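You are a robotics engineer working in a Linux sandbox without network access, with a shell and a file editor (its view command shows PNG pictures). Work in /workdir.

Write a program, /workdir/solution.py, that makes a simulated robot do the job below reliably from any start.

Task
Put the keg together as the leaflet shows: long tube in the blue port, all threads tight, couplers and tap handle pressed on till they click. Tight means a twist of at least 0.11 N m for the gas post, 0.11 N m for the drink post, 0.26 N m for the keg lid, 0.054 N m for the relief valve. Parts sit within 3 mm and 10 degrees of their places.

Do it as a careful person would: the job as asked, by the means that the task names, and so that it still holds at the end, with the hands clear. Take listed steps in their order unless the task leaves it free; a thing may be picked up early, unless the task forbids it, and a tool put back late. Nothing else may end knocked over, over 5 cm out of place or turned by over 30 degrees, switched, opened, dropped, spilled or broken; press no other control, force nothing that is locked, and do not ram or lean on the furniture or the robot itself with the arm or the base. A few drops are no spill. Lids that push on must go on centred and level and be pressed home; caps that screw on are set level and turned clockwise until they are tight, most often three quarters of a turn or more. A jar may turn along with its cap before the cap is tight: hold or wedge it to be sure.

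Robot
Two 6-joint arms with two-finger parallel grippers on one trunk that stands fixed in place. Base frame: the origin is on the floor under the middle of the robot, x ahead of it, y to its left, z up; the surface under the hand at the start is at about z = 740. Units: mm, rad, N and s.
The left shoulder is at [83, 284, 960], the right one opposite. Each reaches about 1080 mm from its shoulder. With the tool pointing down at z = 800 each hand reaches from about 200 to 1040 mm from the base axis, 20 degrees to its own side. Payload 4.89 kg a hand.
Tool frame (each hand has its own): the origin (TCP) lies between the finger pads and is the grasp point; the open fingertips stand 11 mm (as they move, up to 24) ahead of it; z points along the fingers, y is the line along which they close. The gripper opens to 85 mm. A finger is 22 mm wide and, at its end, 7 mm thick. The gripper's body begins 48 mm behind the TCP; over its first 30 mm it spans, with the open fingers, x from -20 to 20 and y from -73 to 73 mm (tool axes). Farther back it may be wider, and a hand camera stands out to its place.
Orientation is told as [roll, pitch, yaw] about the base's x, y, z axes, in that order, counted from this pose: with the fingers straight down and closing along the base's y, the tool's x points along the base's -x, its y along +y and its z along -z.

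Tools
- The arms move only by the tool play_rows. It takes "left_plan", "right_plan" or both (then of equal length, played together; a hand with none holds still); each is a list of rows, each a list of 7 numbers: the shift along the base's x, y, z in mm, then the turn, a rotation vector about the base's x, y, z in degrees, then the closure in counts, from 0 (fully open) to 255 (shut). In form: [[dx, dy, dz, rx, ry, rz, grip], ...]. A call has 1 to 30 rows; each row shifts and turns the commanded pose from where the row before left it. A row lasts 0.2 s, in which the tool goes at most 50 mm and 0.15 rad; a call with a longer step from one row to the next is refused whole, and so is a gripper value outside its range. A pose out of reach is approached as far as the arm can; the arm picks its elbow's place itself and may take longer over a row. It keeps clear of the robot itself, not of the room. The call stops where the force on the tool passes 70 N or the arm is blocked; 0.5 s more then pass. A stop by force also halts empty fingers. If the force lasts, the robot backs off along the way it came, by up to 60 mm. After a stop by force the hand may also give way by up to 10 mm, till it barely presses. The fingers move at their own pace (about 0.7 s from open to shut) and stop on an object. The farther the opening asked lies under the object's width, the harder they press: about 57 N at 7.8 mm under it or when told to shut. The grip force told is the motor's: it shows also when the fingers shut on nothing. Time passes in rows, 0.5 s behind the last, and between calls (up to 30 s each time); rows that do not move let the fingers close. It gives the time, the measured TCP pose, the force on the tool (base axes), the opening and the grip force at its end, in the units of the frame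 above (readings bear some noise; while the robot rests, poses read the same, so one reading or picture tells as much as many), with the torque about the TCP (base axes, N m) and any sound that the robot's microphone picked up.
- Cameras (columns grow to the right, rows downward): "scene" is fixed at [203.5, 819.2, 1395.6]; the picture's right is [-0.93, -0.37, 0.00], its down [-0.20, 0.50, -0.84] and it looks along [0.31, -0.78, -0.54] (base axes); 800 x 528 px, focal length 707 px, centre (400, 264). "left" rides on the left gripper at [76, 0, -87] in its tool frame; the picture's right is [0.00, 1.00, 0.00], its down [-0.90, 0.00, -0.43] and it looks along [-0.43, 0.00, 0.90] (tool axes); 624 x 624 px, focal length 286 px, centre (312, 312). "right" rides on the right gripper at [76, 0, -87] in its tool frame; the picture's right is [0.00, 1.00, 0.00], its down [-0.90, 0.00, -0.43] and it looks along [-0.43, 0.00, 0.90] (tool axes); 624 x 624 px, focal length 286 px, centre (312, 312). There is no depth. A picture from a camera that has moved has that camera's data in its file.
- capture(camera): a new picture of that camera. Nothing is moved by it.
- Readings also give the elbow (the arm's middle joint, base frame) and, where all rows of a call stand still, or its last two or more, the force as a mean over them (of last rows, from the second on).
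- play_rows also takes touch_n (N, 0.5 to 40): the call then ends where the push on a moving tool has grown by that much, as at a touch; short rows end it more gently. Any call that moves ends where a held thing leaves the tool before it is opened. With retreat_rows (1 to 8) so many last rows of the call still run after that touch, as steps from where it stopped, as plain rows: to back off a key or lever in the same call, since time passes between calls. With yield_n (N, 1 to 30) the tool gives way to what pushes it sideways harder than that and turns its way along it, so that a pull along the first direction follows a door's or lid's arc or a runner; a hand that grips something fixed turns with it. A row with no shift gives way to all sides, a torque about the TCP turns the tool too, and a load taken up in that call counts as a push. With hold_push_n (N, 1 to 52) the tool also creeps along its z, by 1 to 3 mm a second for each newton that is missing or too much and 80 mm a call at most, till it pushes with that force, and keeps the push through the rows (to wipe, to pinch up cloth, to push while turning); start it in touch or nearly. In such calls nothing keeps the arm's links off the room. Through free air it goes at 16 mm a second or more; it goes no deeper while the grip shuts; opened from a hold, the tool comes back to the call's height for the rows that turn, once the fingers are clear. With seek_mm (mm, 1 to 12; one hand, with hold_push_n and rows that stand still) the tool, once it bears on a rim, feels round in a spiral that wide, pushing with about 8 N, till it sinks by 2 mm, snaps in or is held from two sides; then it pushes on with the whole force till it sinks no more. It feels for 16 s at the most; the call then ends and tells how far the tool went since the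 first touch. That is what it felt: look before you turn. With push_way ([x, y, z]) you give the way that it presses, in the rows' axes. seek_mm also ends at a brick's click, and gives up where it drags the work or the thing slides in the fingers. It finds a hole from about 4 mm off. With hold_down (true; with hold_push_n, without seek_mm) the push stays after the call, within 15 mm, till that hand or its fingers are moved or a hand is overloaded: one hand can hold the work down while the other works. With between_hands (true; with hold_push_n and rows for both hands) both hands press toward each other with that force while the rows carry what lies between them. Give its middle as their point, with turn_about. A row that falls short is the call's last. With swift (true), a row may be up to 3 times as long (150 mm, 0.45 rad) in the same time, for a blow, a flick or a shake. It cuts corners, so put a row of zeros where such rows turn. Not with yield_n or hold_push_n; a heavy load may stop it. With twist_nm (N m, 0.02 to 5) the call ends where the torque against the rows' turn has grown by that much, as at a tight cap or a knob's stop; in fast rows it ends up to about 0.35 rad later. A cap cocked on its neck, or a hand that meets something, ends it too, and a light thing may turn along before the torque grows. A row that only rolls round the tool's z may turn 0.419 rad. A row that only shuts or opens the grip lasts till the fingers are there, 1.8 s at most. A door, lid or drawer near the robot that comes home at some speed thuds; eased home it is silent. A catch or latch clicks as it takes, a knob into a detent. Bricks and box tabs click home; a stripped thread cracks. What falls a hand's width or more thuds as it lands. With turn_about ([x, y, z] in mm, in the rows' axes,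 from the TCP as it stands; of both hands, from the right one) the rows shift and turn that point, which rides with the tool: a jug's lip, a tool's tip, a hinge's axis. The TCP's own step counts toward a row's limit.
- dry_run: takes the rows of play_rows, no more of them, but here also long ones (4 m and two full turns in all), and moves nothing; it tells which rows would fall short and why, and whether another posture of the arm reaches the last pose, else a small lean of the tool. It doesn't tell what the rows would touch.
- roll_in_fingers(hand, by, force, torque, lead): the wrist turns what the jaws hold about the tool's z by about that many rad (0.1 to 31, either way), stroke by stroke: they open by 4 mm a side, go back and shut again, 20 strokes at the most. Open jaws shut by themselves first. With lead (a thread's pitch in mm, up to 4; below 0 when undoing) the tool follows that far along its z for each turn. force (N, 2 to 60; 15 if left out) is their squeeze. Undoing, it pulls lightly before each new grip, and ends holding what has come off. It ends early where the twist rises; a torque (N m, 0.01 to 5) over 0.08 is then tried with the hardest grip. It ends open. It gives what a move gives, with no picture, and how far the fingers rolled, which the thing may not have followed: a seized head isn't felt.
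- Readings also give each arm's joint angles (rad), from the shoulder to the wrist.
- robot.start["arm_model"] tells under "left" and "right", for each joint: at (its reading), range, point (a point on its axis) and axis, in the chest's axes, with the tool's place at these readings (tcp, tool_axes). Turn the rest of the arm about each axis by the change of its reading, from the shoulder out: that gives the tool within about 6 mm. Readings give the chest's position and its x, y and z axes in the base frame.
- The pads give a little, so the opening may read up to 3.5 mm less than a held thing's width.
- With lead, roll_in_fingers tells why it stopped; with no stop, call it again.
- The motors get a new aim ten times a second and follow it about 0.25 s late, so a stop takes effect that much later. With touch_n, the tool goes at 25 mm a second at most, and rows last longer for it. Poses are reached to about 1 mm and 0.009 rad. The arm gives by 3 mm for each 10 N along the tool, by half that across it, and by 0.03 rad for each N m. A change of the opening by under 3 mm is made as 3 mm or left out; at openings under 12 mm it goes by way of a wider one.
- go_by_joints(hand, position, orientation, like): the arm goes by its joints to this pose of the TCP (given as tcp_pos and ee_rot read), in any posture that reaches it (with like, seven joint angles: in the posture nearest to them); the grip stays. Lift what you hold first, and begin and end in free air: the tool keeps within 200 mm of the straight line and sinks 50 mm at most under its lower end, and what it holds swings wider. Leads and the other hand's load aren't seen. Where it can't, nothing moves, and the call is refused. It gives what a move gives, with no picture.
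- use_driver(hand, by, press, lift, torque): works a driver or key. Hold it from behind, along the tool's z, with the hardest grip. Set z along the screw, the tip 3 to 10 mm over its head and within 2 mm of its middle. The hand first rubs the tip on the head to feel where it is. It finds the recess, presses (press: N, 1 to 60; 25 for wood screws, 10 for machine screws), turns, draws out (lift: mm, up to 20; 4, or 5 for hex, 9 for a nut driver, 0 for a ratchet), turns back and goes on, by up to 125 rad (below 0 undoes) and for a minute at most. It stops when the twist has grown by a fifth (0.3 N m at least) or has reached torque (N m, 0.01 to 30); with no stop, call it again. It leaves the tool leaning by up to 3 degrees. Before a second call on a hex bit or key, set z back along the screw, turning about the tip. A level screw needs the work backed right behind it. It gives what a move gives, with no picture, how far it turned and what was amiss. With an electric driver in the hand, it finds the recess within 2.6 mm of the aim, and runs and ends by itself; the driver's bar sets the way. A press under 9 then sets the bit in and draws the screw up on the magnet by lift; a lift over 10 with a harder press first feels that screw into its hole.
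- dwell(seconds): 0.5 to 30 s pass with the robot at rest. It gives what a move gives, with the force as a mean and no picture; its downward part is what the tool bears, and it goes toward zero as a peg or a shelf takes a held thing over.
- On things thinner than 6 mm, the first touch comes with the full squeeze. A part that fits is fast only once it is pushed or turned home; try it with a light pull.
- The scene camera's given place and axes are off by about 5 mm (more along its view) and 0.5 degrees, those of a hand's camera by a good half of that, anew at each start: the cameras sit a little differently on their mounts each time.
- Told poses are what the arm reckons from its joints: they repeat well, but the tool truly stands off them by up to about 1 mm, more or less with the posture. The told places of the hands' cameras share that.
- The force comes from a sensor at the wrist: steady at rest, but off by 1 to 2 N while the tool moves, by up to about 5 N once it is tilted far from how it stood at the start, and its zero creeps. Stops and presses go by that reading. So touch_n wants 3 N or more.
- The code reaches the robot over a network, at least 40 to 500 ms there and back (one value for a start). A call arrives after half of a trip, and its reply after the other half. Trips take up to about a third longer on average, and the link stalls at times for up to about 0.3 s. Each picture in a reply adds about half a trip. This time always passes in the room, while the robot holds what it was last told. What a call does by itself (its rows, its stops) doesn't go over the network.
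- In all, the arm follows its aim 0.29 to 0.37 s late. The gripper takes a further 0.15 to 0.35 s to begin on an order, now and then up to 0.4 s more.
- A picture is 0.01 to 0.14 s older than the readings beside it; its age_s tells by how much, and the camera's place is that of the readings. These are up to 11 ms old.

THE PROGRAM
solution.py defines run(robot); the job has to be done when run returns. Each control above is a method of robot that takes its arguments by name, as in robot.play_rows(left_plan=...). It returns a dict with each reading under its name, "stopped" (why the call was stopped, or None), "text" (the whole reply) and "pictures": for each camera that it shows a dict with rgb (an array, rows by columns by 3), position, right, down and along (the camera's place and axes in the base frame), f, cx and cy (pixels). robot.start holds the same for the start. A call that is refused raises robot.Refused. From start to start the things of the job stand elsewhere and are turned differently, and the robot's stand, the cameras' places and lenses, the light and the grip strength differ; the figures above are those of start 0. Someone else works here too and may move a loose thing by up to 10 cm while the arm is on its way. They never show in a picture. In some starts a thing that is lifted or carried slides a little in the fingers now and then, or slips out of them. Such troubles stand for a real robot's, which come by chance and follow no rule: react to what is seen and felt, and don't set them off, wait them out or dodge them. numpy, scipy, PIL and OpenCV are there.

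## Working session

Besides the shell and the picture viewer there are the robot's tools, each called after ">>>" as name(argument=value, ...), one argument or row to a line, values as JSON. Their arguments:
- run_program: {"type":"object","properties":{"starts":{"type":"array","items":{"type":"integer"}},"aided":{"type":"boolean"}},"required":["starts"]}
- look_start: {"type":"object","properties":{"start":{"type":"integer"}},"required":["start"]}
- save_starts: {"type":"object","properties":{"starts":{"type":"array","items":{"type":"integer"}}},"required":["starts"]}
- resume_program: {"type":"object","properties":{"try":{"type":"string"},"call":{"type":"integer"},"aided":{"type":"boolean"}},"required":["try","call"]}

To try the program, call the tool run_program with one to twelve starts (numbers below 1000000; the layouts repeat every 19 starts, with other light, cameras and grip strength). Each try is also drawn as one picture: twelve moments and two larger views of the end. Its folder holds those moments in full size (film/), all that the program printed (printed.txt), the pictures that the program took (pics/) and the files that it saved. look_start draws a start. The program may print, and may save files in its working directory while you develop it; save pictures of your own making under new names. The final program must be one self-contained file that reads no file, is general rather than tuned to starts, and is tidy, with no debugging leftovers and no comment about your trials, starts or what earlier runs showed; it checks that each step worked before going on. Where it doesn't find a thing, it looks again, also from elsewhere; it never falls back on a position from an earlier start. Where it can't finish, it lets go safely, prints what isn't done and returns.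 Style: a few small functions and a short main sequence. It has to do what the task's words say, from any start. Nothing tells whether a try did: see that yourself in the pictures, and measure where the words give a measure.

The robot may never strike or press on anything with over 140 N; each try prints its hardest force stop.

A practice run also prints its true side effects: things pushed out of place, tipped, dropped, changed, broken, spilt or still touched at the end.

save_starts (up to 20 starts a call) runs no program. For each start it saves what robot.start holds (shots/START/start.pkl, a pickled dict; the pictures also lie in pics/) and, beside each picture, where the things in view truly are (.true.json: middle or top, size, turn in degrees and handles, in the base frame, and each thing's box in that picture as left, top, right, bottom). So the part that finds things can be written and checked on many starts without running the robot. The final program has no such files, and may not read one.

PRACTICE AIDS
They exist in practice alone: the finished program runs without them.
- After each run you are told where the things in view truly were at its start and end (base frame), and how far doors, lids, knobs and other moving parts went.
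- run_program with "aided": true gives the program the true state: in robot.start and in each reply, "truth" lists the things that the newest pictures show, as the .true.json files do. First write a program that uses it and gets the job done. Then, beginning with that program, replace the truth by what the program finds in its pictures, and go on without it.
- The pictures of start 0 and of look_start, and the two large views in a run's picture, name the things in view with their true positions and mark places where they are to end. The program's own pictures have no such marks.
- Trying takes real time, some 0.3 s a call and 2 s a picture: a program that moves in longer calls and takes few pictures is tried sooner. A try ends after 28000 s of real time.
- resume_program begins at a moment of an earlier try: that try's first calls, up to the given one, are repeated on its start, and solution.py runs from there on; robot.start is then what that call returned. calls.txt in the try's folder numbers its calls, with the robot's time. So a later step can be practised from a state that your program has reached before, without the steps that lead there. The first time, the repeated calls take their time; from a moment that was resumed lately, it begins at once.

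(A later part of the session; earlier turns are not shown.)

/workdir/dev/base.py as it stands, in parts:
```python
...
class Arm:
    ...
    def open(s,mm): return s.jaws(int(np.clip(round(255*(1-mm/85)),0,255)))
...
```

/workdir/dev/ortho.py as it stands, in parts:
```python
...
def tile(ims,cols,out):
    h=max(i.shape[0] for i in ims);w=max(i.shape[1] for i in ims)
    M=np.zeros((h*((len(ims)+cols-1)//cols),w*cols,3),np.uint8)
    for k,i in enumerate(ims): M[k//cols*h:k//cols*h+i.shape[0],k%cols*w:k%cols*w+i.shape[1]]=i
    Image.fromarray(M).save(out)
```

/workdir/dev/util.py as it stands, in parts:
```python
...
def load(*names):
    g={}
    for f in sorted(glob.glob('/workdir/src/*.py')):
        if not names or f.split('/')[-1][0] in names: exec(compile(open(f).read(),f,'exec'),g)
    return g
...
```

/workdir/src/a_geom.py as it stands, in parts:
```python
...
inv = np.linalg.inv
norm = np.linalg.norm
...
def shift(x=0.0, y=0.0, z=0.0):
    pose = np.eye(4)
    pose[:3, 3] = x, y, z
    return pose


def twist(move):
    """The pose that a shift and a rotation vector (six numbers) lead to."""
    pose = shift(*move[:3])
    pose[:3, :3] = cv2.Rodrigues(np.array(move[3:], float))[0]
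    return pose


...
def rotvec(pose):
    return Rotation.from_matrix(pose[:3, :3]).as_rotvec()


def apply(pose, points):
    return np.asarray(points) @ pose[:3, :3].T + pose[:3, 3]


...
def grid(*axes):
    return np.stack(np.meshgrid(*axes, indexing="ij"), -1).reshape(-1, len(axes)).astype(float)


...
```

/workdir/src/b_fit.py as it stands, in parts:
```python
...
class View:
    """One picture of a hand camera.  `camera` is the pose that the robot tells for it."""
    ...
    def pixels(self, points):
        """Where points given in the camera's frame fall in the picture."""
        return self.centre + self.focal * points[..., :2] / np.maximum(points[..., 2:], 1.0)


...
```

```bash
cd /workdir && cat dev/base.py dev/util.py dev/ortho.py dev/mont.py && cat solution.py | tail -80
```

```text
import numpy as np, time, pickle, cv2
from scipy.spatial.transform import Rotation as Rot
R0=np.diag([-1.,1,-1])
def rot(v): return Rot.from_rotvec(v).as_matrix()
def log(R): return Rot.from_matrix(R).as_rotvec()
def Rz(d): return rot([0,0,np.radians(d)])
def Ry(d): return rot([0,np.radians(d),0])
def Rx(d): return rot([np.radians(d),0,0])
def unit(v): v=np.array(v,float); return v/np.linalg.norm(v)
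CAM=np.array([76,0,-87.]); ALONG=np.array([-.4279,0,.9038])
J=[0,1,3,4,5,6]
np.set_printoptions(precision=2,suppress=True,linewidth=150)
class Arm:
    def __init__(s,robot,name,model=None):
        s.r=robot; s.n=name; 
        m=(model or robot.start['arm_model'])[name]
        s.q0=np.array(m['at'])[J]; s.lim=np.array(m['range'])[J]
        s.pt=np.array(m['point'])[J]+[0,0,960]; s.ax=np.array([unit(a) for a in np.array(m['axis'])[J]])
        s.tcp0=np.array(m['tcp'])+[0,0,960]; s.T0=Rot.from_matrix(np.array(m['tool_axes']).T).as_matrix()
        s.upd(robot.start); s.grip=0
    def fk(s,q):
        R=np.eye(3); t=np.zeros(3); P=[];A=[]
        for p,a,d in zip(s.pt,s.ax,q-s.q0):
            P.append(R@p+t); A.append(R@a); r=rot(a*d); t=t+R@(p-r@p); R=R@r
        return R@s.tcp0+t,R@s.T0,np.array(P),np.array(A)
    def ik(s,p,R):
        q=s.q0.copy()
        for i in range(60):
            p1,R1,P,A=s.fk(q); w=log(R@R1.T)
            e=np.r_[(p-p1)/300,w]
            if np.linalg.norm(e)<1e-3: break
            Jm=np.c_[np.cross(A,p1-P)/300,A].T
            d=Jm.T@np.linalg.solve(Jm@Jm.T+1e-3*np.eye(6),e); q+=d*min(1,.4/np.abs(d).max())
        else: return None
        q[5]=(q[5]+np.pi)%(2*np.pi)-np.pi
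        return q if (q>s.lim[:,0]).all() and (q<s.lim[:,1]).all() else None
    def upd(s,r):
        s.last=r; n=s.n
        s.p=np.array(r[n+'_tcp_pos'],float); s.R=Rot.from_euler('xyz',r[n+'_ee_rot']).as_matrix()@R0
        s.F=np.array(r[n+'_wrist_force']); s.M=np.array(r[n+'_moment']); s.w=r[n+'_gripper_width']; s.q=np.array(r[n+'_joint angles'])[J]
        s.gf=r[n+'_grasp_force']
        return r
    def show(s,tag=''):
        r=s.last
        std={'t','chest position','chest axes'}
        extra=[l for l in r['text'].split('\n') if not l.startswith(('left_','right_','t:','chest','left joints','right joints'))]
        print(tag,s.n[0],'t',r['t'],'p',s.p,'rot',np.degrees(r[s.n+'_ee_rot']),'F',s.F,'M',s.M,'w',s.w,'gf',s.gf,*extra)
    def play(s,rows,**k):
        return s.upd(s.r.play_rows(**{s.n+'_plan':[[float(x) for x in r] for r in rows]},**k))
    def go(s,p=None,R=None,step=40,**k):
        p=s.p if p is None else np.array(p,float); R=s.R if R is None else R
        w=log(R@s.R.T); d=p-s.p
        n=int(max(1,np.ceil(np.linalg.norm(d)/step),np.ceil(np.linalg.norm(w)/.13)))
        if np.linalg.norm(w)>.3:
            q=s.ik(p,R); assert q is not None,('no ik',p,R)
            n=int(max(n,np.abs(q-s.q)[2:].sum()/.13))
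            Rs=[s.R]+[s.fk(s.q+(q-s.q)*i/n)[1] for i in range(1,n)]+[R]
            ws=[log(b@a.T) for a,b in zip(Rs,Rs[1:])]
        else: ws=[w/n]*n
        rows=[[*(d/n),*np.degrees(w),s.grip] for w in ws]
        for i in range(0,n,30):
            r=s.play(rows[i:i+30],**k)
            if r['stopped']: break
        return r
    def fine(s,p,R,n=3):
        s.go(p,R)
        for i in range(n):
            if np.linalg.norm(p-s.p)<.25 and np.linalg.norm(log(R@s.R.T))<.002: break
            s.go(p,R)
    def jaws(s,counts):
        s.grip=counts; return s.play([[0,0,0,0,0,0,counts]])
    def open(s,mm): return s.jaws(int(np.clip(round(255*(1-mm/85)),0,255)))
    def snap(s): return s.r.capture(camera=s.n)
    def look(s,target,R,dist):
        s.go(np.array(target)-R@(ALONG*dist)-R@CAM,R)
        return s.snap()
import sys,pickle,glob,json,time
sys.path.insert(0,'/workdir/dev')
from ortho import tile,rect
import numpy as np
np.set_printoptions(precision=2,suppress=True,linewidth=160)
def load(*names):
    g={}
    for f in sorted(glob.glob('/workdir/src/*.py')):
        if not names or f.split('/')[-1][0] in names: exec(compile(open(f).read(),f,'exec'),g)
    return g
def overlay(g,view,shape,pose,half=60,s=4,gain=.7,centre=None):
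    import cv2
    pts,t=g['visible_edges'](shape,g['inv'](pose)[:3,3],2.5*np.linalg.norm(pose[:3,3])/view.focal)
    uv=view.pixels(g['apply'](pose,pts)); c=(uv.min(0)+uv.max(0))/2 if centre is None else np.array(centre)
    M=np.array([[s,0,half*s-c[0]*s],[0,s,half*s-c[1]*s]],float)
    im=cv2.warpAffine(view.rgb,M,(2*half*s,2*half*s),flags=cv2.INTER_CUBIC)
    im=(255*(im/255.)**gain).astype(np.uint8)
    ok=g['sample'](view.usable,uv[None])[0]>0
    for p,k in zip(uv,ok): cv2.circle(im,tuple(np.round((p-c+half)*s).astype(int)),1,(0,255,0) if k else (255,0,255),-1)
    return im
import numpy as np, cv2, pickle
from PIL import Image, ImageDraw
def proj(p,X):
    d=np.asarray(X,float)-p['position']; z=d@p['along']
    return np.stack([p['cx']+p['f']*(d@p['right'])/z,p['cy']+p['f']*(d@p['down'])/z],-1)
def rect(p,c,u,v,half=40,s=7,gain=1,grid=True):
    n=int(2*half*s); g=(np.arange(n)+.5)/s-half
    X=np.array(c)+g[None,:,None]*np.array(u)-g[:,None,None]*np.array(v)
    uv=(proj(p,X)-.5).astype(np.float32)
    im=cv2.remap(p['rgb'],uv[...,0],uv[...,1],cv2.INTER_CUBIC)
    im=(255*(im/255.)**gain).astype(np.uint8)
    if grid:
        for k in range(-int(half//5)*5,int(half)+1,5):
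            i=int((k+half)*s)
            for m in range(-int(half//5)*5,int(half)+1,5):
                j=int((m+half)*s)
                cv2.circle(im,(i,j),2 if (k%10==0 and m%10==0) else 1,(0,255,0) if (k and m) else (255,0,255),-1)
    return im
def tile(ims,cols,out):
    h=max(i.shape[0] for i in ims);w=max(i.shape[1] for i in ims)
    M=np.zeros((h*((len(ims)+cols-1)//cols),w*cols,3),np.uint8)
    for k,i in enumerate(ims): M[k//cols*h:k//cols*h+i.shape[0],k%cols*w:k%cols*w+i.shape[1]]=i
    Image.fromarray(M).save(out)
import sys,glob
from PIL import Image, ImageDraw
# usage: mont out cols scale rot files...
out,cols,sc,rot=sys.argv[1],int(sys.argv[2]),float(sys.argv[3]),int(sys.argv[4])
fs=sys.argv[5:]
ims=[]
for f in fs:
    crop=None
    if ':' in f:
        f,c=f.split(':'); crop=tuple(int(x) for x in c.split(','))
    im=Image.open(f).convert('RGB')
    if crop: im=im.crop(crop)
    im=im.rotate(rot,expand=True); im=im.resize((int(im.width*sc),int(im.height*sc)),Image.LANCZOS)
    ImageDraw.Draw(im).text((3,3),f.split('/')[-1],fill=(255,0,255)); ims.append(im)
w=max(i.width for i in ims);h=max(i.height for i in ims)
M=Image.new('RGB',(w*cols,h*((len(ims)+cols-1)//cols)))
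for k,i in enumerate(ims): M.paste(i,(k%cols*w,k//cols*h))
M.save(out)
        return R@s.tcp0+t,R@s.T0,np.array(P),np.array(A)
    def ik(s,p,R):
        q=s.q0.copy()
        for i in range(60):
            p1,R1,P,A=s.fk(q); w=log(R@R1.T)
            e=np.r_[(p-p1)/300,w]
            if np.linalg.norm(e)<1e-3: break
            Jm=np.c_[np.cross(A,p1-P)/300,A].T
            d=Jm.T@np.linalg.solve(Jm@Jm.T+1e-3*np.eye(6),e); q+=d*min(1,.4/np.abs(d).max())
        else: return None
        q[5]=(q[5]+np.pi)%(2*np.pi)-np.pi
        return q if (q>s.lim[:,0]).all() and (q<s.lim[:,1]).all() else None
    def upd(s,r):
        s.last=r; n=s.n
        s.p=np.array(r[n+'_tcp_pos'],float); s.R=Rot.from_euler('xyz',r[n+'_ee_rot']).as_matrix()@R0
        s.F=np.array(r[n+'_wrist_force']); s.M=np.array(r[n+'_moment']); s.w=r[n+'_gripper_width']; s.q=np.array(r[n+'_joint angles'])[J]
        s.gf=r[n+'_grasp_force']
        return r
    def show(s,tag=''):
        r=s.last
        std={'t','chest position','chest axes'}
        extra=[l for l in r['text'].split('\n') if not l.startswith(('left_','right_','t:','chest','left joints','right joints'))]
        print(tag,s.n[0],'t',r['t'],'p',s.p,'rot',np.degrees(r[s.n+'_ee_rot']),'F',s.F,'M',s.M,'w',s.w,'gf',s.gf,*extra)
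    def play(s,rows,**k):
        return s.upd(s.r.play_rows(**{s.n+'_plan':[[float(x) for x in r] for r in rows]},**k))
    def go(s,p=None,R=None,step=40,**k):
        p=s.p if p is None else np.array(p,float); R=s.R if R is None else R
        w=log(R@s.R.T); d=p-s.p
        n=int(max(1,np.ceil(np.linalg.norm(d)/step),np.ceil(np.linalg.norm(w)/.13)))
        if np.linalg.norm(w)>.3:
            q=s.ik(p,R); assert q is not None,('no ik',p,R)
            n=int(max(n,np.abs(q-s.q)[2:].sum()/.13))
            Rs=[s.R]+[s.fk(s.q+(q-s.q)*i/n)[1] for i in range(1,n)]+[R]
            ws=[log(b@a.T) for a,b in zip(Rs,Rs[1:])]
        else: ws=[w/n]*n
        rows=[[*(d/n),*np.degrees(w),s.grip] for w in ws]
        for i in range(0,n,30):
            r=s.play(rows[i:i+30],**k)
            if r['stopped']: break
        return r
    def fine(s,p,R,n=3):
        s.go(p,R)
        for i in range(n):
            if np.linalg.norm(p-s.p)<.25 and np.linalg.norm(log(R@s.R.T))<.002: break
            s.go(p,R)
    def jaws(s,counts):
        s.grip=counts; return s.play([[0,0,0,0,0,0,counts]])
    def open(s,mm): return s.jaws(int(np.clip(round(255*(1-mm/85)),0,255)))
    def snap(s): return s.r.capture(camera=s.n)
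    def look(s,target,R,dist):
        s.go(np.array(target)-R@(ALONG*dist)-R@CAM,R)
        return s.snap()
def run(robot):
    L=Arm(robot,'left'); A=Arm(robot,'right'); out=[]; truth={}
    def note(r):
        t=r.get('truth')
        if isinstance(t,dict): t=t.get('things',t)
        for x in t or []: truth[(x['name'],tuple(x['centre']))]=x
    def shot(a,tag):
        r=a.snap(); note(r); out.append((tag,a.n,r['pictures'][a.n],a.p.copy(),a.R.copy(),a.w))
    note(robot.start)
    def both(pl,pr):
        n=int(max(np.linalg.norm(pl-L.p),np.linalg.norm(pr-A.p))/40)+1
        r=robot.play_rows(left_plan=[[*map(float,(pl-L.p)/n),0,0,0,0]]*n,right_plan=[[*map(float,(pr-A.p)/n),0,0,0,0]]*n); L.upd(r); A.upd(r)
    for x,y in ((670,300),(500,300),(330,300),(330,100),(500,100),(670,100)):
        both(np.array([x,y,1030.]),np.array([x,y-400,1030.])); shot(L,'survey'); shot(A,'survey')
    k=[np.array(c) for (n,c) in truth if n=='small keg'][0]
    L.go([450,420,1030]); 
    parts=[(n,np.array(c)) for (n,c) in truth if n in('short gas tube','sprung poppet','long dip tube','neck gasket','gas post','gas coupler','drink post','tap coupler','keg lid','relief valve','tap handle')]
    for a,sgn in ((A,-1),(L,1)):
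        for yaw,z in ((0,935),(0,1000),(sgn*-90,935),(sgn*90,935),(sgn*-170,935)):
            a.go([*a.p[:2],1000]) if abs(a.p[1]-k[1])>20 else None
            a.go([k[0],k[1],max(z,a.p[2])],Rz(yaw)@R0); a.go([k[0],k[1],z]); shot(a,'keg')
        a.open(40)
        a.go([k[0],k[1],980],R0)
        for n,c in parts:
            if (c[1]-k[1])*sgn>0:
                a.go([c[0],c[1],980],R0); shot(a,n)
        a.go([450,420*sgn,1030],R0)
    pickle.dump((out,list(truth.values())),open('data.pkl','wb'))
```

View /workdir/start0/pics/000_scene.png

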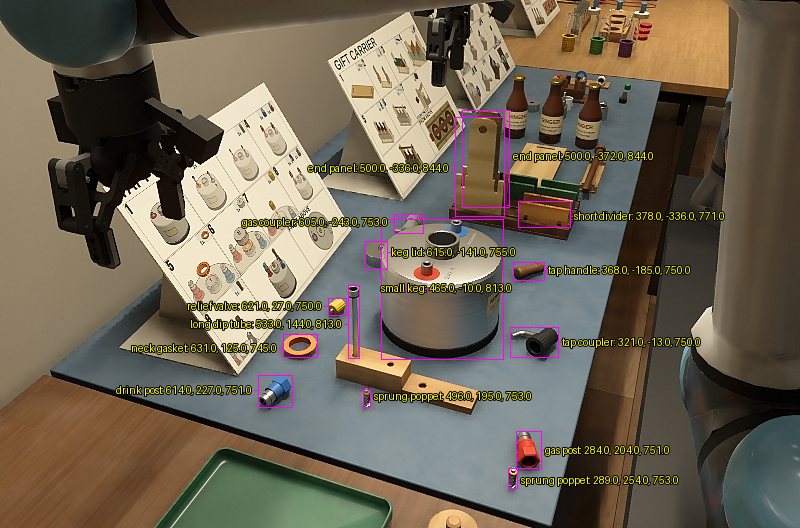

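```bash
cd /workdir && cat dev/t2.py dev/t3.py dev/t4.py; python3 -c "
import pickle
d,t=pickle.load(open('runs/008_start0/data.pkl','rb'))
for x in t: print(x)
"; ls view runs/008_start0
```

```text
from util import *
g=load('a','b'); globals().update(g)
from scipy.optimize import least_squares
# circles: (name, x, r, z)
C=dict(ni=[0,20.,147],no=[0,24.,147],nb=[0,24,125],top=[0,84,125],bi=[64,5,140],bo=[64,8,140],bd=[64,18,125],ri=[-64,5,140],ro=[-64,8,140],rd=[-64,18,125])
sets=[]
for f in sorted(glob.glob('runs/008_*/data.pkl')):
    D,T=pickle.load(open(f,'rb')); k=[t for t in T if t['name']=='small keg'][0]
    for n in('left','right'):
        vs=[View(d[2]) for d in D if d[0]=='keg' and d[1]==n]
        for v in vs: v.usable[350:,:225]=0; v.usable[350:,400:]=0; v.usable[490:]=0
        sets.append([vs,shift(*k['centre'][:2],740)@turn(Z,k['yaw']),np.zeros(9)])
def keg(C):
    c=lambda n:tuple(C[n][1:])
    s=[Lathe([(0,100),(C['top'][1],100),c('top'),c('nb'),c('no'),c('ni'),(C['ni'][1],101),(0,101)])]
    s[0].circles=[c('top'),c('nb'),c('no'),c('ni')]
    for p in 'br':
        l=Lathe([(C[p+'i'][1],120),(C[p+'o'][1],120),c(p+'o'),c(p+'i')],shift(C[p+'i'][0])); l.circles=[c(p+'o'),c(p+'i'),c(p+'d')]; s.append(l)
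    return s
for it in range(5):
    S=keg(C); rows={n:[] for n in C}
    for s in sets:
        vs,K,x=s
        place=lambda x,v: inv(v.camera@twist(x[:6]))@K@twist([x[6],x[7],0,0,0,x[8]])
        x,sc=fit(S,vs,place,[3,3,3,.006,.006,.006,5,5,.05],spans=(12,10,8,6,4,3,2,1.5,1.5) if it==0 else (3,2,1.5),start=x); s[2]=x
        if it==4: print(x[:3],np.degrees(x[3:6]),x[6:8],np.degrees(x[8]).round(2),round(sc,2))
        for v in vs:
            P=place(x,v); pts,ac,tg,st,off=match_edges(v,S,P,3)
            for n,(cx,r,z) in C.items():
                rad=pts[:,:2]-[cx,0]; m=(abs(norm(rad,axis=1)-r)<.01)&(abs(pts[:,2]-z)<.01)
                if not m.any(): continue
                p=pts[m]; u=np.c_[rad[m]/r,0*p[:,0]]
                f=lambda d: ((v.pixels(apply(P,p+d))-v.pixels(apply(P,p)))*ac[m]).sum(1)
                rows[n].append(np.c_[f(u*.01)/.01,f(Z*.01)/.01,f(X*.01)/.01,f(Y*.01)/.01,off[m],st[m]])
    for n in C:
        A=np.vstack(rows[n]); r=least_squares(lambda d:(A[:,:4]@d-A[:,4])*A[:,5],np.zeros(4),loss='cauchy',f_scale=.3); d=r.x
        C[n][1]+=d[0]; C[n][2]+=d[1]
        if n in('bi','ri'): C[n][0]+=d[2]
        if it==4: print(n,np.array(C[n]),d,np.median(abs(A[:,:4]@d-A[:,4])).round(2),A[:,5].mean().round(2))
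    for p in 'br': C[p+'o'][0]=C[p+'d'][0]=C[p+'i'][0]
from util import *
g=load('a','b'); globals().update(g)
from scipy.optimize import least_squares
s0=Lathe([(0,100),(84.3,100),(84.3,125),(24,125.5),(24,147.5),(20,146.5),(20,101),(0,101)]); s0.circles=[(84.3,124.7),(24.1,125.7),(24,147.8),(20,146.1)]
S=[s0]
for sg in(1,-1):
    l=Lathe([(5.45,120),(7.95,120),(7.95,141.7),(5.45,142)],shift(62.7*sg)); l.circles=[(7.95,141.7),(5.45,142.1),(18.05,126)]; S.append(l)
for f in sorted(glob.glob('runs/008_*/data.pkl')):
    D,T=pickle.load(open(f,'rb')); k=[t for t in T if t['name']=='small keg'][0]
    for n in('left','right'):
        vs=[View(d[2]) for d in D if d[1]==n]
        for v in vs: v.usable[345:]=0; v.usable[:3]=0; v.usable[:,:3]=0; v.usable[:,-3:]=0
        K=shift(*k['centre'][:2],740)@turn(Z,k['yaw'])
        place=lambda x,v: inv(v.camera@twist(x[:6]))@K@twist([x[6],x[7],0,0,0,x[8]])
        x,sc=fit(S,vs,place,[3,3,3,.006,.006,.006,5,5,.05],spans=(12,10,8,6,4,3,2,1.5,1.5))
        M=[match_edges(v,S,place(x,v),2) for v in vs]
        def res(y,use):
            y=np.r_[y[:9],y[9:]*use]; o=[]
            for v,m in zip(vs,M):
                p=apply(place(y,v)@shift(0,0,y[11])@np.diag([1+y[12]]*3+[1]),m[0]); u=p[:,:2]/p[:,2:]
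                uv=v.centre+v.focal*(1+y[9])*u*(1+y[10]*(u**2).sum(1,keepdims=True))
                o.append(((uv-m[2])*m[1]).sum(1)*m[3])
            return np.concatenate(o)
        for use in ([0,0,0,0],[1,1,0,1]):
            r=least_squares(res,np.r_[x,0,0,0,0],args=(np.array(use),),loss='cauchy',f_scale=.3,x_scale=[1,1,1,.003,.003,.003,1,1,.01,.01,.01,1,.01]); y=r.x
            print(y[:3],np.degrees(y[3:6]),y[6:8],'f,k1,scale %',100*y[[9,10,12]],np.median(abs(r.fun)).round(3),end=' | ')
        print()
from util import *
g=load('a','b','c'); globals().update(g)
D=pickle.load(open('runs/007_start13/geo.pkl','rb'))
V=[View(d[1]) for d in D]
for v in V: v.usable[355:,:225]=0; v.usable[355:,400:]=0; v.usable[495:]=0
K=shift(431,61,740)@turn(Z,-81)
place=lambda x,v: inv(v.camera@twist(x[:6]))@K@twist([x[6],x[7],0,0,0,x[8]])
x,s=fit(KEG,V[14:20],place,[3,3,3,.006,.006,.006,5,5,.05],spans=(12,10,8,6,4,3,2,1.5,1.5)); print(x,s)
for v in V[:20]: v.camera=v.camera@twist(x[:6])
def lying(c,yaw,h,roll=0,tilt=90): return shift(*c)@turn(Z,yaw)@turn(Y,tilt)@turn(Z,roll)@shift(0,0,-h)
ims=[]
for nm,S,idx,P,sp in (('tap',TAP_COUPLER,[0,1,2,3,4],lying((593,-17,755),-93,27,75,95),.15),('gas',GAS_COUPLER,[5,6,7],lying((586,94,754),2,22,-70,94),.15),
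   ('handle',HANDLE,[8],lying((710,-5,750),-119,26,0,87),.02),('valve',VALVE,[9],lying((587,-197,750),172,12.5),.01),
   ('gasket',GASKET,[10,11],shift(666,-113,740),.001),('lid',LID,[12,13],shift(458,-167,740),.001),
   ('post',POST,[20,21],lying((569,302,751),-111,21,0,93),.02),('poppet',POPPET,[22,23],shift(513,286,740),.001),('long',tube(139),[26,27],shift(632,200,744),.001)):
    pl=lambda x,v: inv(v.camera)@shift(*x[:3])@P@twist([0,0,0,*x[3:]])
    x,s=fit(S,[V[i] for i in idx],pl,[5,5,1 if len(idx)>1 else .1,sp,sp,sp],spans=(12,10,8,6,4,3,2,1.5,1.5))
    Q=shift(*x[:3])@P@twist([0,0,0,*x[3:]]); print(nm,Q[:3,3],'axis',Q[:3,2],'x',Q[:3,0],round(s,2))
    for i in idx[:3] if nm=='tap' else idx[:2]: ims.append(overlay(g,V[i],S,pl(x,V[i]),80,3) if nm not in('poppet','valve','long') else overlay(g,V[i],S,pl(x,V[i]),40,6,centre=(312,312)))
tile(ims[:16],4,'view/a.png')
{'name': 'small keg', 'centre': [465.0, -10.0, 813.0], 'size': [177.0, 177.0, 147.0], 'yaw': -91.0, 'tilt': 0, 'foot_top_z': [740.0, 887.0]}
{'name': 'short gas tube', 'centre': [553.0, -145.0, 769.0], 'size': [14.0, 14.0, 57.0], 'yaw': -102.0, 'tilt': 0, 'foot_top_z': [740.0, 797.0]}
{'name': 'sprung poppet', 'centre': [289.0, 254.0, 753.0], 'size': [9.0, 9.0, 27.0], 'yaw': 114.0, 'tilt': 0, 'foot_top_z': [740.0, 767.0]}
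{'name': 'long dip tube', 'centre': [533.0, 144.0, 813.0], 'size': [14.0, 14.0, 139.0], 'yaw': -90.0, 'tilt': 0, 'foot_top_z': [744.0, 883.0]}
{'name': 'sprung poppet', 'centre': [496.0, 195.0, 753.0], 'size': [9.0, 9.0, 27.0], 'yaw': -81.0, 'tilt': 0, 'foot_top_z': [740.0, 767.0]}
{'name': 'neck gasket', 'centre': [631.0, 125.0, 745.0], 'size': [48.0, 48.0, 10.0], 'yaw': 166.0, 'tilt': 0, 'foot_top_z': [740.0, 750.0]}
{'name': 'gas post', 'centre': [284.0, 204.0, 751.0], 'size': [23.0, 27.0, 42.0], 'yaw': -68.0, 'tilt': 93, 'foot_top_z': [739.0, 764.0]}
{'name': 'gas coupler', 'centre': [605.0, -243.0, 753.0], 'size': [31.0, 46.0, 44.0], 'yaw': 17.0, 'tilt': 94, 'foot_top_z': [730.0, 775.0]}
{'name': 'drink post', 'centre': [614.0, 227.0, 751.0], 'size': [23.0, 27.0, 42.0], 'yaw': 78.0, 'tilt': 93, 'foot_top_z': [739.0, 764.0]}
{'name': 'tap coupler', 'centre': [321.0, -13.0, 750.0], 'size': [31.0, 66.0, 55.0], 'yaw': -40.0, 'tilt': 95, 'foot_top_z': [725.0, 775.0]}
{'name': 'keg lid', 'centre': [615.0, -141.0, 755.0], 'size': [57.0, 57.0, 30.0], 'yaw': 115.0, 'tilt': 0, 'foot_top_z': [740.0, 770.0]}
{'name': 'relief valve', 'centre': [621.0, 27.0, 750.0], 'size': [20.0, 20.0, 25.0], 'yaw': 78.0, 'tilt': 90, 'foot_top_z': [740.0, 760.0]}
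{'name': 'tap handle', 'centre': [368.0, -185.0, 750.0], 'size': [22.0, 22.0, 52.0], 'yaw': 147.0, 'tilt': 87, 'foot_top_z': [734.0, 766.0]}
{'name': 'end panel', 'centre': [500.0, -336.0, 844.0], 'size': [6.0, 90.0, 197.0], 'yaw': -90.0, 'tilt': 0, 'foot_top_z': [746.0, 943.0]}
{'name': 'end panel', 'centre': [500.0, -372.0, 844.0], 'size': [6.0, 90.0, 197.0], 'yaw': -90.0, 'tilt': 0, 'foot_top_z': [746.0, 943.0]}
{'name': 'short divider', 'centre': [378.0, -336.0, 771.0], 'size': [6.0, 90.0, 50.0], 'yaw': -90.0, 'tilt': 0, 'foot_top_z': [746.0, 796.0]}
{'name': 'keg leaflet', 'centre': [788.0, 5.0, 873.0], 'size': [420.0, 193.0, 265.0], 'yaw': -87.0, 'tilt': 0, 'foot_top_z': [740.0, 1005.0]}
{'name': 'enamel tray', 'centre': [510.0, 455.0, 750.0], 'size': [235.0, 225.0, 20.0], 'yaw': -90.0, 'tilt': 0, 'foot_top_z': [740.0, 760.0]}
{'name': 'tube rack', 'centre': [460.0, 145.0, 757.0], 'size': [36.0, 192.0, 34.0], 'yaw': -90.0, 'tilt': 0, 'foot_top_z': [740.0, 774.0]}
{'name': 'wooden lid', 'centre': [330.0, 345.0, 754.0], 'size': [55.0, 55.0, 29.0], 'yaw': -90.0, 'tilt': 0, 'foot_top_z': [740.0, 769.0]}
{'name': 'small sieve', 'centre': [330.0, 427.0, 748.0], 'size': [55.0, 55.0, 17.0], 'yaw': -90.0, 'tilt': 0, 'foot_top_z': [740.0, 757.0]}
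{'name': 'flask funnel', 'centre': [330.0, 510.0, 768.0], 'size': [53.0, 53.0, 56.0], 'yaw': -90.0, 'tilt': 0, 'foot_top_z': [740.0, 796.0]}
{'name': 'side slat', 'centre': [440.0, -408.0, 771.0], 'size': [216.0, 6.0, 50.0], 'yaw': 0.0, 'tilt': 0, 'foot_top_z': [746.0, 796.0]}
runs/008_start0:
calls.txt
data.pkl
film
film.png
pics
printed.txt
solution.py

view:
a.png
b.png
sc0.png
sc1.png
sc2.png
sc3.png
```

```bash
cd /workdir && cat > src/d_arm.py <<'EOF'
# ---------------------------------------------------------------- one arm

class Trouble(Exception):
    """Something did not go as planned."""


def reach_of_tips(opening):
    """How far the fingertips stand ahead of the TCP."""
    return 11 + 55 * (np.cos(np.arcsin(opening / 114.3 - 0.091)) - 0.757)


class Arm:
    JOINTS = [0, 1, 3, 4, 5, 6]

    def __init__(self, robot, name):
        self.robot, self.name = robot, name
        self.side = 1 if name == "left" else -1
        model, chest = robot.start["arm_model"][name], robot.start["chest position"]
        self.rest, self.limits, self.pivots, self.axes = (
            np.array(model[key], float)[self.JOINTS] for key in ("at", "range", "point", "axis"))
        self.pivots += chest
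        self.axes /= norm(self.axes, axis=1, keepdims=True)
        self.tool = shift(*np.add(model["tcp"], chest))
        self.tool[:3, :3] = Rotation.from_matrix(np.transpose(model["tool_axes"])).as_matrix()
        self.mount = np.eye(4)           # how the camera sits off its told place
        self.aim, self.counts = None, 0
        self.read(robot.start)

    def read(self, reply):
        """Take in a reply.  The aim is the pose last commanded, which the tool follows only to within a small step."""
        self.reply = reply
        self.pose = shift(*reply[self.name + "_tcp_pos"])
        self.pose[:3, :3] = Rotation.from_euler("xyz", reply[self.name + "_ee_rot"]).as_matrix() * [-1, 1, -1]
        self.force = np.array(reply[self.name + "_wrist_force"], float)
        self.width = reply[self.name + "_gripper_width"]
        self.joints = np.array(reply[self.name + "_joint angles"], float)[self.JOINTS]
        lag = np.zeros(6) if self.aim is None or reply.get("stopped") else step_between(self.pose, self.aim)
        self.aim = stepped(self.pose, np.clip(lag, -PLAY, PLAY))
        return reply

    def forward(self, joints):
        """The tool's pose, and each joint's pivot and axis, at these angles."""
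        pose, pivots, axes = np.eye(4), [], []
        for pivot, axis, angle in zip(self.pivots, self.axes, joints - self.rest):
            pivots.append(apply(pose, pivot))
            axes.append(pose[:3, :3] @ axis)
            pose = pose @ shift(*pivot) @ twist([0, 0, 0, *(angle * axis)]) @ shift(*-pivot)
        return pose @ self.tool, np.array(pivots), np.array(axes)

    def solve(self, target):
        """Joint angles for a pose in the arm's usual posture, or None."""
        joints = self.rest.copy()
        for _ in range(40):
            pose, pivots, axes = self.forward(joints)
            miss = step_between(pose, target) / [300, 300, 300, 1, 1, 1]
            if norm(miss) < 1e-3:
                joints[5] = (joints[5] + np.pi) % (2 * np.pi) - np.pi
                inside = np.all((joints > self.limits[:, 0] + 0.05) & (joints < self.limits[:, 1] - 0.05))
                return joints if inside else None
            slopes = np.c_[np.cross(axes, pose[:3, 3] - pivots) / 300, axes].T
            change = slopes.T @ np.linalg.solve(slopes @ slopes.T + 1e-3 * np.eye(6), miss)
            joints += change * min(1, 0.6 / np.abs(change).max())
        return None

    def rows_to(self, target, pace, count=1):
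        """Rows that take the TCP along a straight line while the wrist turns the way its joints allow."""
        whole = step_between(self.aim, target)
        count = int(np.ceil(max(count, norm(whole[:3]) / pace, norm(whole[3:]) / 0.13)))
        turns = [whole[3:] / count] * count
        if norm(whole[3:]) > 0.3:
            goal = self.solve(target)
            if goal is None:
                raise Trouble(f"the {self.name} arm cannot reach its goal")
            count = max(count, int(np.ceil(np.abs(goal - self.joints)[3:].sum() / 0.13)))
            between = [self.forward(joints)[0] for joints in np.linspace(self.joints, goal, count + 1)[1:-1]]
            turns = [step_between(a, b)[3:] for a, b in zip([self.aim, *between], [*between, target])]
            if max(map(norm, turns)) > 0.145:
                return self.rows_to(target, pace, count + 3)
        return [[*whole[:3] / count, *np.degrees(angles), self.counts] for angles in turns]

    def play(self, rows, **options):
        """Play rows; tells why they were stopped, if they were."""
        for first in range(0, len(rows), 30):
            plan = [[float(value) for value in row] for row in rows[first:first + 30]]
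            for row in plan:
                self.aim = stepped(self.aim, [*row[:3], *np.radians(row[3:6])])
            if self.read(self.robot.play_rows(**{self.name + "_plan": plan}, **options))["stopped"]:
                return self.reply["stopped"]
        return None

    def move(self, target, pace=40):
        """Go to a pose through free air."""
        for _ in range(3):
            if np.all(np.abs(step_between(self.pose, target)) < 1.2 * PLAY):
                return
            stop = self.play(self.rows_to(target, pace))
            if stop:
                raise Trouble(f"the {self.name} arm was stopped: {stop}")
        if norm(self.pose[:3, 3] - target[:3, 3]) > 3:
            raise Trouble(f"the {self.name} arm fell short of its goal")

    def feel(self, target, newtons, pace=5):
        """Go towards a pose until something is touched; tells whether it was."""
        return self.play(self.rows_to(target, pace), touch_n=newtons) is not None

    def jaws(self, opening):
        self.counts = int(np.clip(round(255 * (1 - opening / 85)), 0, 255))
        self.play([[0, 0, 0, 0, 0, 0, self.counts]])

    def look(self):
        view = View(self.robot.capture(camera=self.name)["pictures"][self.name])
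        view.camera = view.camera @ self.mount
        view.tool = self.pose
        view.usable = beside_the_gripper(view, self.width)
        return view


PLAY = np.array([0.5, 0.5, 0.5, 0.0045, 0.0045, 0.0045])


def beside_the_gripper(view, opening):
    """Mask of the picture's pixels that the hand's own fingers and body leave free."""
    mask = np.zeros(view.rgb.shape[:2], np.uint8)
    mask[3:-3, 3:-3] = 1
    for corners in gripper_boxes(opening)[:-2]:
        outline = view.pixels(apply(inv(view.camera) @ view.tool, grid(*corners)))
        cv2.fillConvexPoly(mask, cv2.convexHull(np.round(outline).astype(np.int32)), 0)
    return mask


def gripper_boxes(opening):
    """The gripper and its camera as boxes in the tool's frame: ranges along x, y and z."""
    tip, pad = reach_of_tips(opening), opening / 2
    boxes = []
    for side in (-1, 1):
        boxes += [((-11.5, 11.5), (side * (pad - 0.5), side * (pad + 8)), (tip - 38, tip)),
                  ((-14, 14), (side * pad, side * (pad + 32)), (tip - 58, tip - 34)),
                  ((-20, 20), (side * min(pad, 8), side * (pad / 3 + 59)), (-90, -48)),
                  ((-20, 20), (side * pad / 2, side * (pad + 14)), (-55, tip - 42))]
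    return boxes + [((-38, 38), (-45, 45), (-150, -66)), ((-45, 45), (-45, 45), (-250, -150)),
                    ((40, 100), (-30, 30), (-130, -78))]
EOF
python3 - <<'EOF'
import re
s=open('/workdir/src/a_geom.py').read()
s=s.replace('''def apply(pose''','''def step_between(start, end):
    """The shift and the rotation vector, in the base's axes, that lead from one pose to another."""
    return np.r_[end[:3, 3] - start[:3, 3], rotvec(end @ inv(start))]


def stepped(pose, step):
    moved = twist([0, 0, 0, *step[3:]]) @ pose
    moved[:3, 3] = pose[:3, 3] + step[:3]
    return moved


def apply(pose''')
open('/workdir/src/a_geom.py','w').write(s)
EOF
cat > dev/t6.py <<'EOF'
from util import *
g=load('a','b','c','d'); globals().update(g)
D,T=pickle.load(open('runs/008_start0/data.pkl','rb'))
ims=[]
for d in (D[0],[x for x in D if x[5]<50][0],[x for x in D if x[5]<50][-1]):
    v=View(d[2]); v.tool=shift(*d[3]); v.tool[:3,:3]=d[4]
    m=beside_the_gripper(v,d[5]); im=(255*(v.rgb/255)**.6).astype(np.uint8)
    cs,_=cv2.findContours(m,cv2.RETR_LIST,cv2.CHAIN_APPROX_NONE); cv2.drawContours(im,cs,-1,(0,255,0),1); ims.append(im)
tile(ims,3,'view/a.png')
EOF
python3 dev/t6.py
```

```text
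(no output)
```

View /workdir/view/a.png

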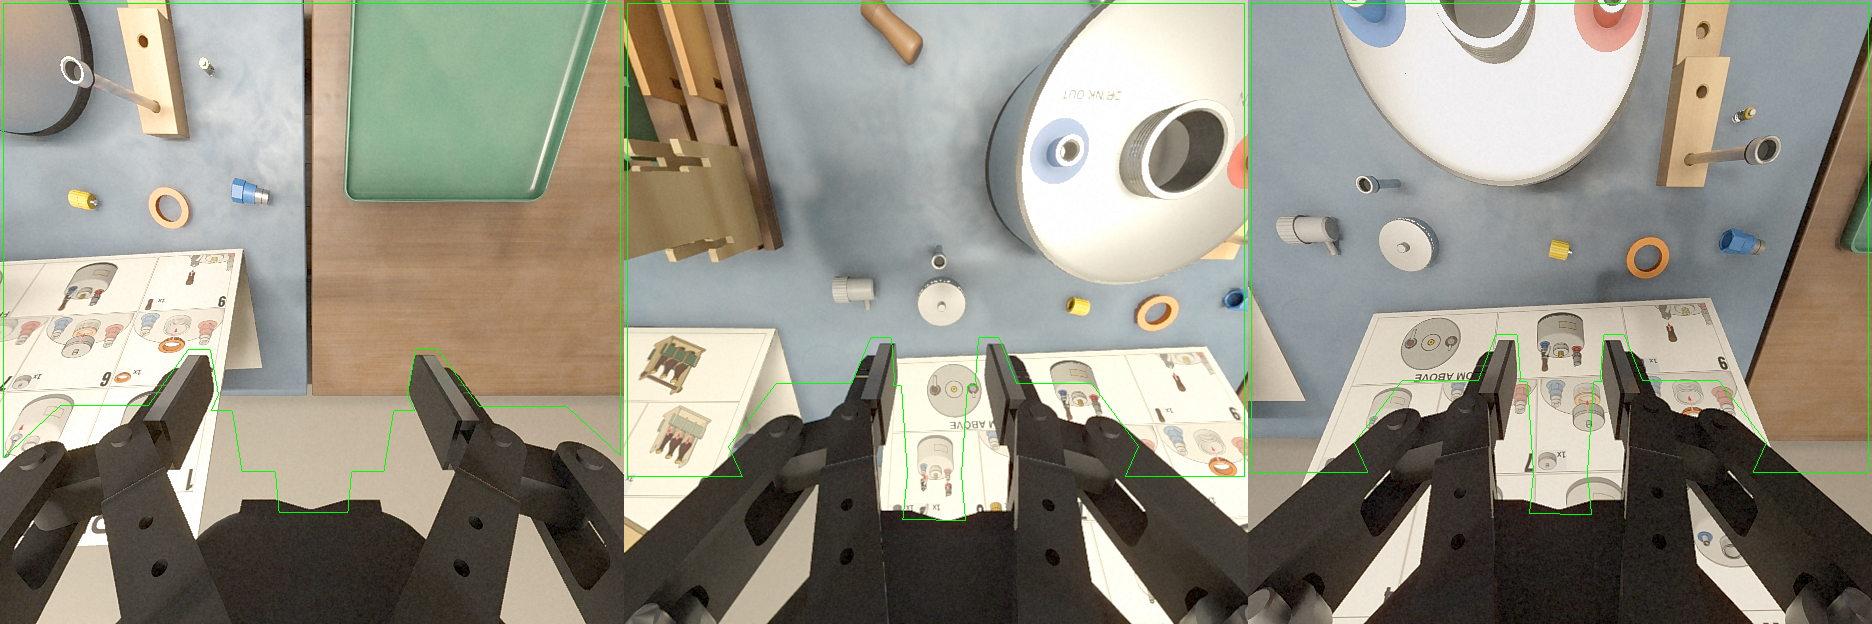

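```bash
cd /workdir && python3 - <<'EOF'
s=open('/workdir/src/d_arm.py').read()
s=s.replace("((-38, 38), (-45, 45), (-150, -66))","((-38, 38), (-45, 45), (-150, -58))")
s=s.replace("((-14, 14), (side * pad, side * (pad + 32)), (tip - 58, tip - 34))","((-14, 14), (side * pad, side * (pad + 28)), (tip - 58, tip - 36))")
s=s.replace("((-20, 20), (side * pad / 2, side * (pad + 14)), (-55, tip - 42))","((-20, 20), (side * (pad - 2), side * (pad + 14)), (-55, tip - 44))")
open('/workdir/src/d_arm.py','w').write(s)
EOF
cat >> dev/util.py <<'EOF'
def datasets(): return sorted(glob.glob('/workdir/runs/00[89]_*/data.pkl'))
def dataset(g,f,calib=True):
    import os
    D,T=pickle.load(open(f,'rb')); V=[]
    for d in D:
        v=g['View'](d[2]); v.tool=g['shift'](*d[3]); v.tool[:3,:3]=d[4]; v.tag,v.hand=d[:2]; v.usable=g['beside_the_gripper'](v,d[5]); V.append(v)
    if calib:
        c=f.replace('data.pkl','cal.pkl')
        if not os.path.exists(c):
            k=[t for t in T if t['name']=='small keg'][0]; K=g['shift'](*k['centre'][:2],740)@g['turn'](g['Z'],k['yaw']); out={}
            for n in('left','right'):
                place=lambda x,v: g['inv'](v.camera@g['twist'](x[:6]))@K@g['twist']([x[6],x[7],0,0,0,x[8]])
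                x,s=g['fit'](g['KEG'],[v for v in V if v.hand==n and v.tag=='keg'],place,[3,3,3,.006,.006,.006,5,5,.05],spans=(12,10,8,6,4,3,2,1.5,1.5))
                out[n]=g['twist'](x[:6])
            pickle.dump(out,open(c,'wb'))
        cal=pickle.load(open(c,'rb'))
        for v in V: v.camera=v.camera@cal[v.hand]
    return V,T
EOF
cat > dev/t7.py <<'EOF'
from util import *
g=load('a','b','c','d'); globals().update(g)
names=['long dip tube','short gas tube','sprung poppet','drink post','gas post','neck gasket','keg lid','relief valve','gas coupler','tap coupler','tap handle']
ims=[]
for f in datasets():
    V,T=dataset(g,f)
    for n in names:
        c=np.array([t for t in T if t['name']==n][0]['centre'])
        best=None
        for v in V:
            if v.tag!='survey': continue
            p=apply(inv(v.camera),c); uv=v.pixels(p)
            if not(30<uv[0]<590 and 30<uv[1]<325): continue
            d=norm(c[:2]-v.camera[:2,3])
            if best is None or d<best[0]: best=(d,v,uv)
        if best is None: ims.append(np.zeros((110,110,3),np.uint8)); continue
        _,v,uv=best; s=1.8
        ims.append(cv2.warpAffine(v.rgb,np.array([[s,0,55-uv[0]*s],[0,s,55-uv[1]*s]]),(110,110),flags=cv2.INTER_CUBIC))
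tile(ims,11,'view/a.png')
EOF
time python3 dev/t7.py
```

```text
real	0m13.308s
user	0m12.852s
sys	0m0.434s
```

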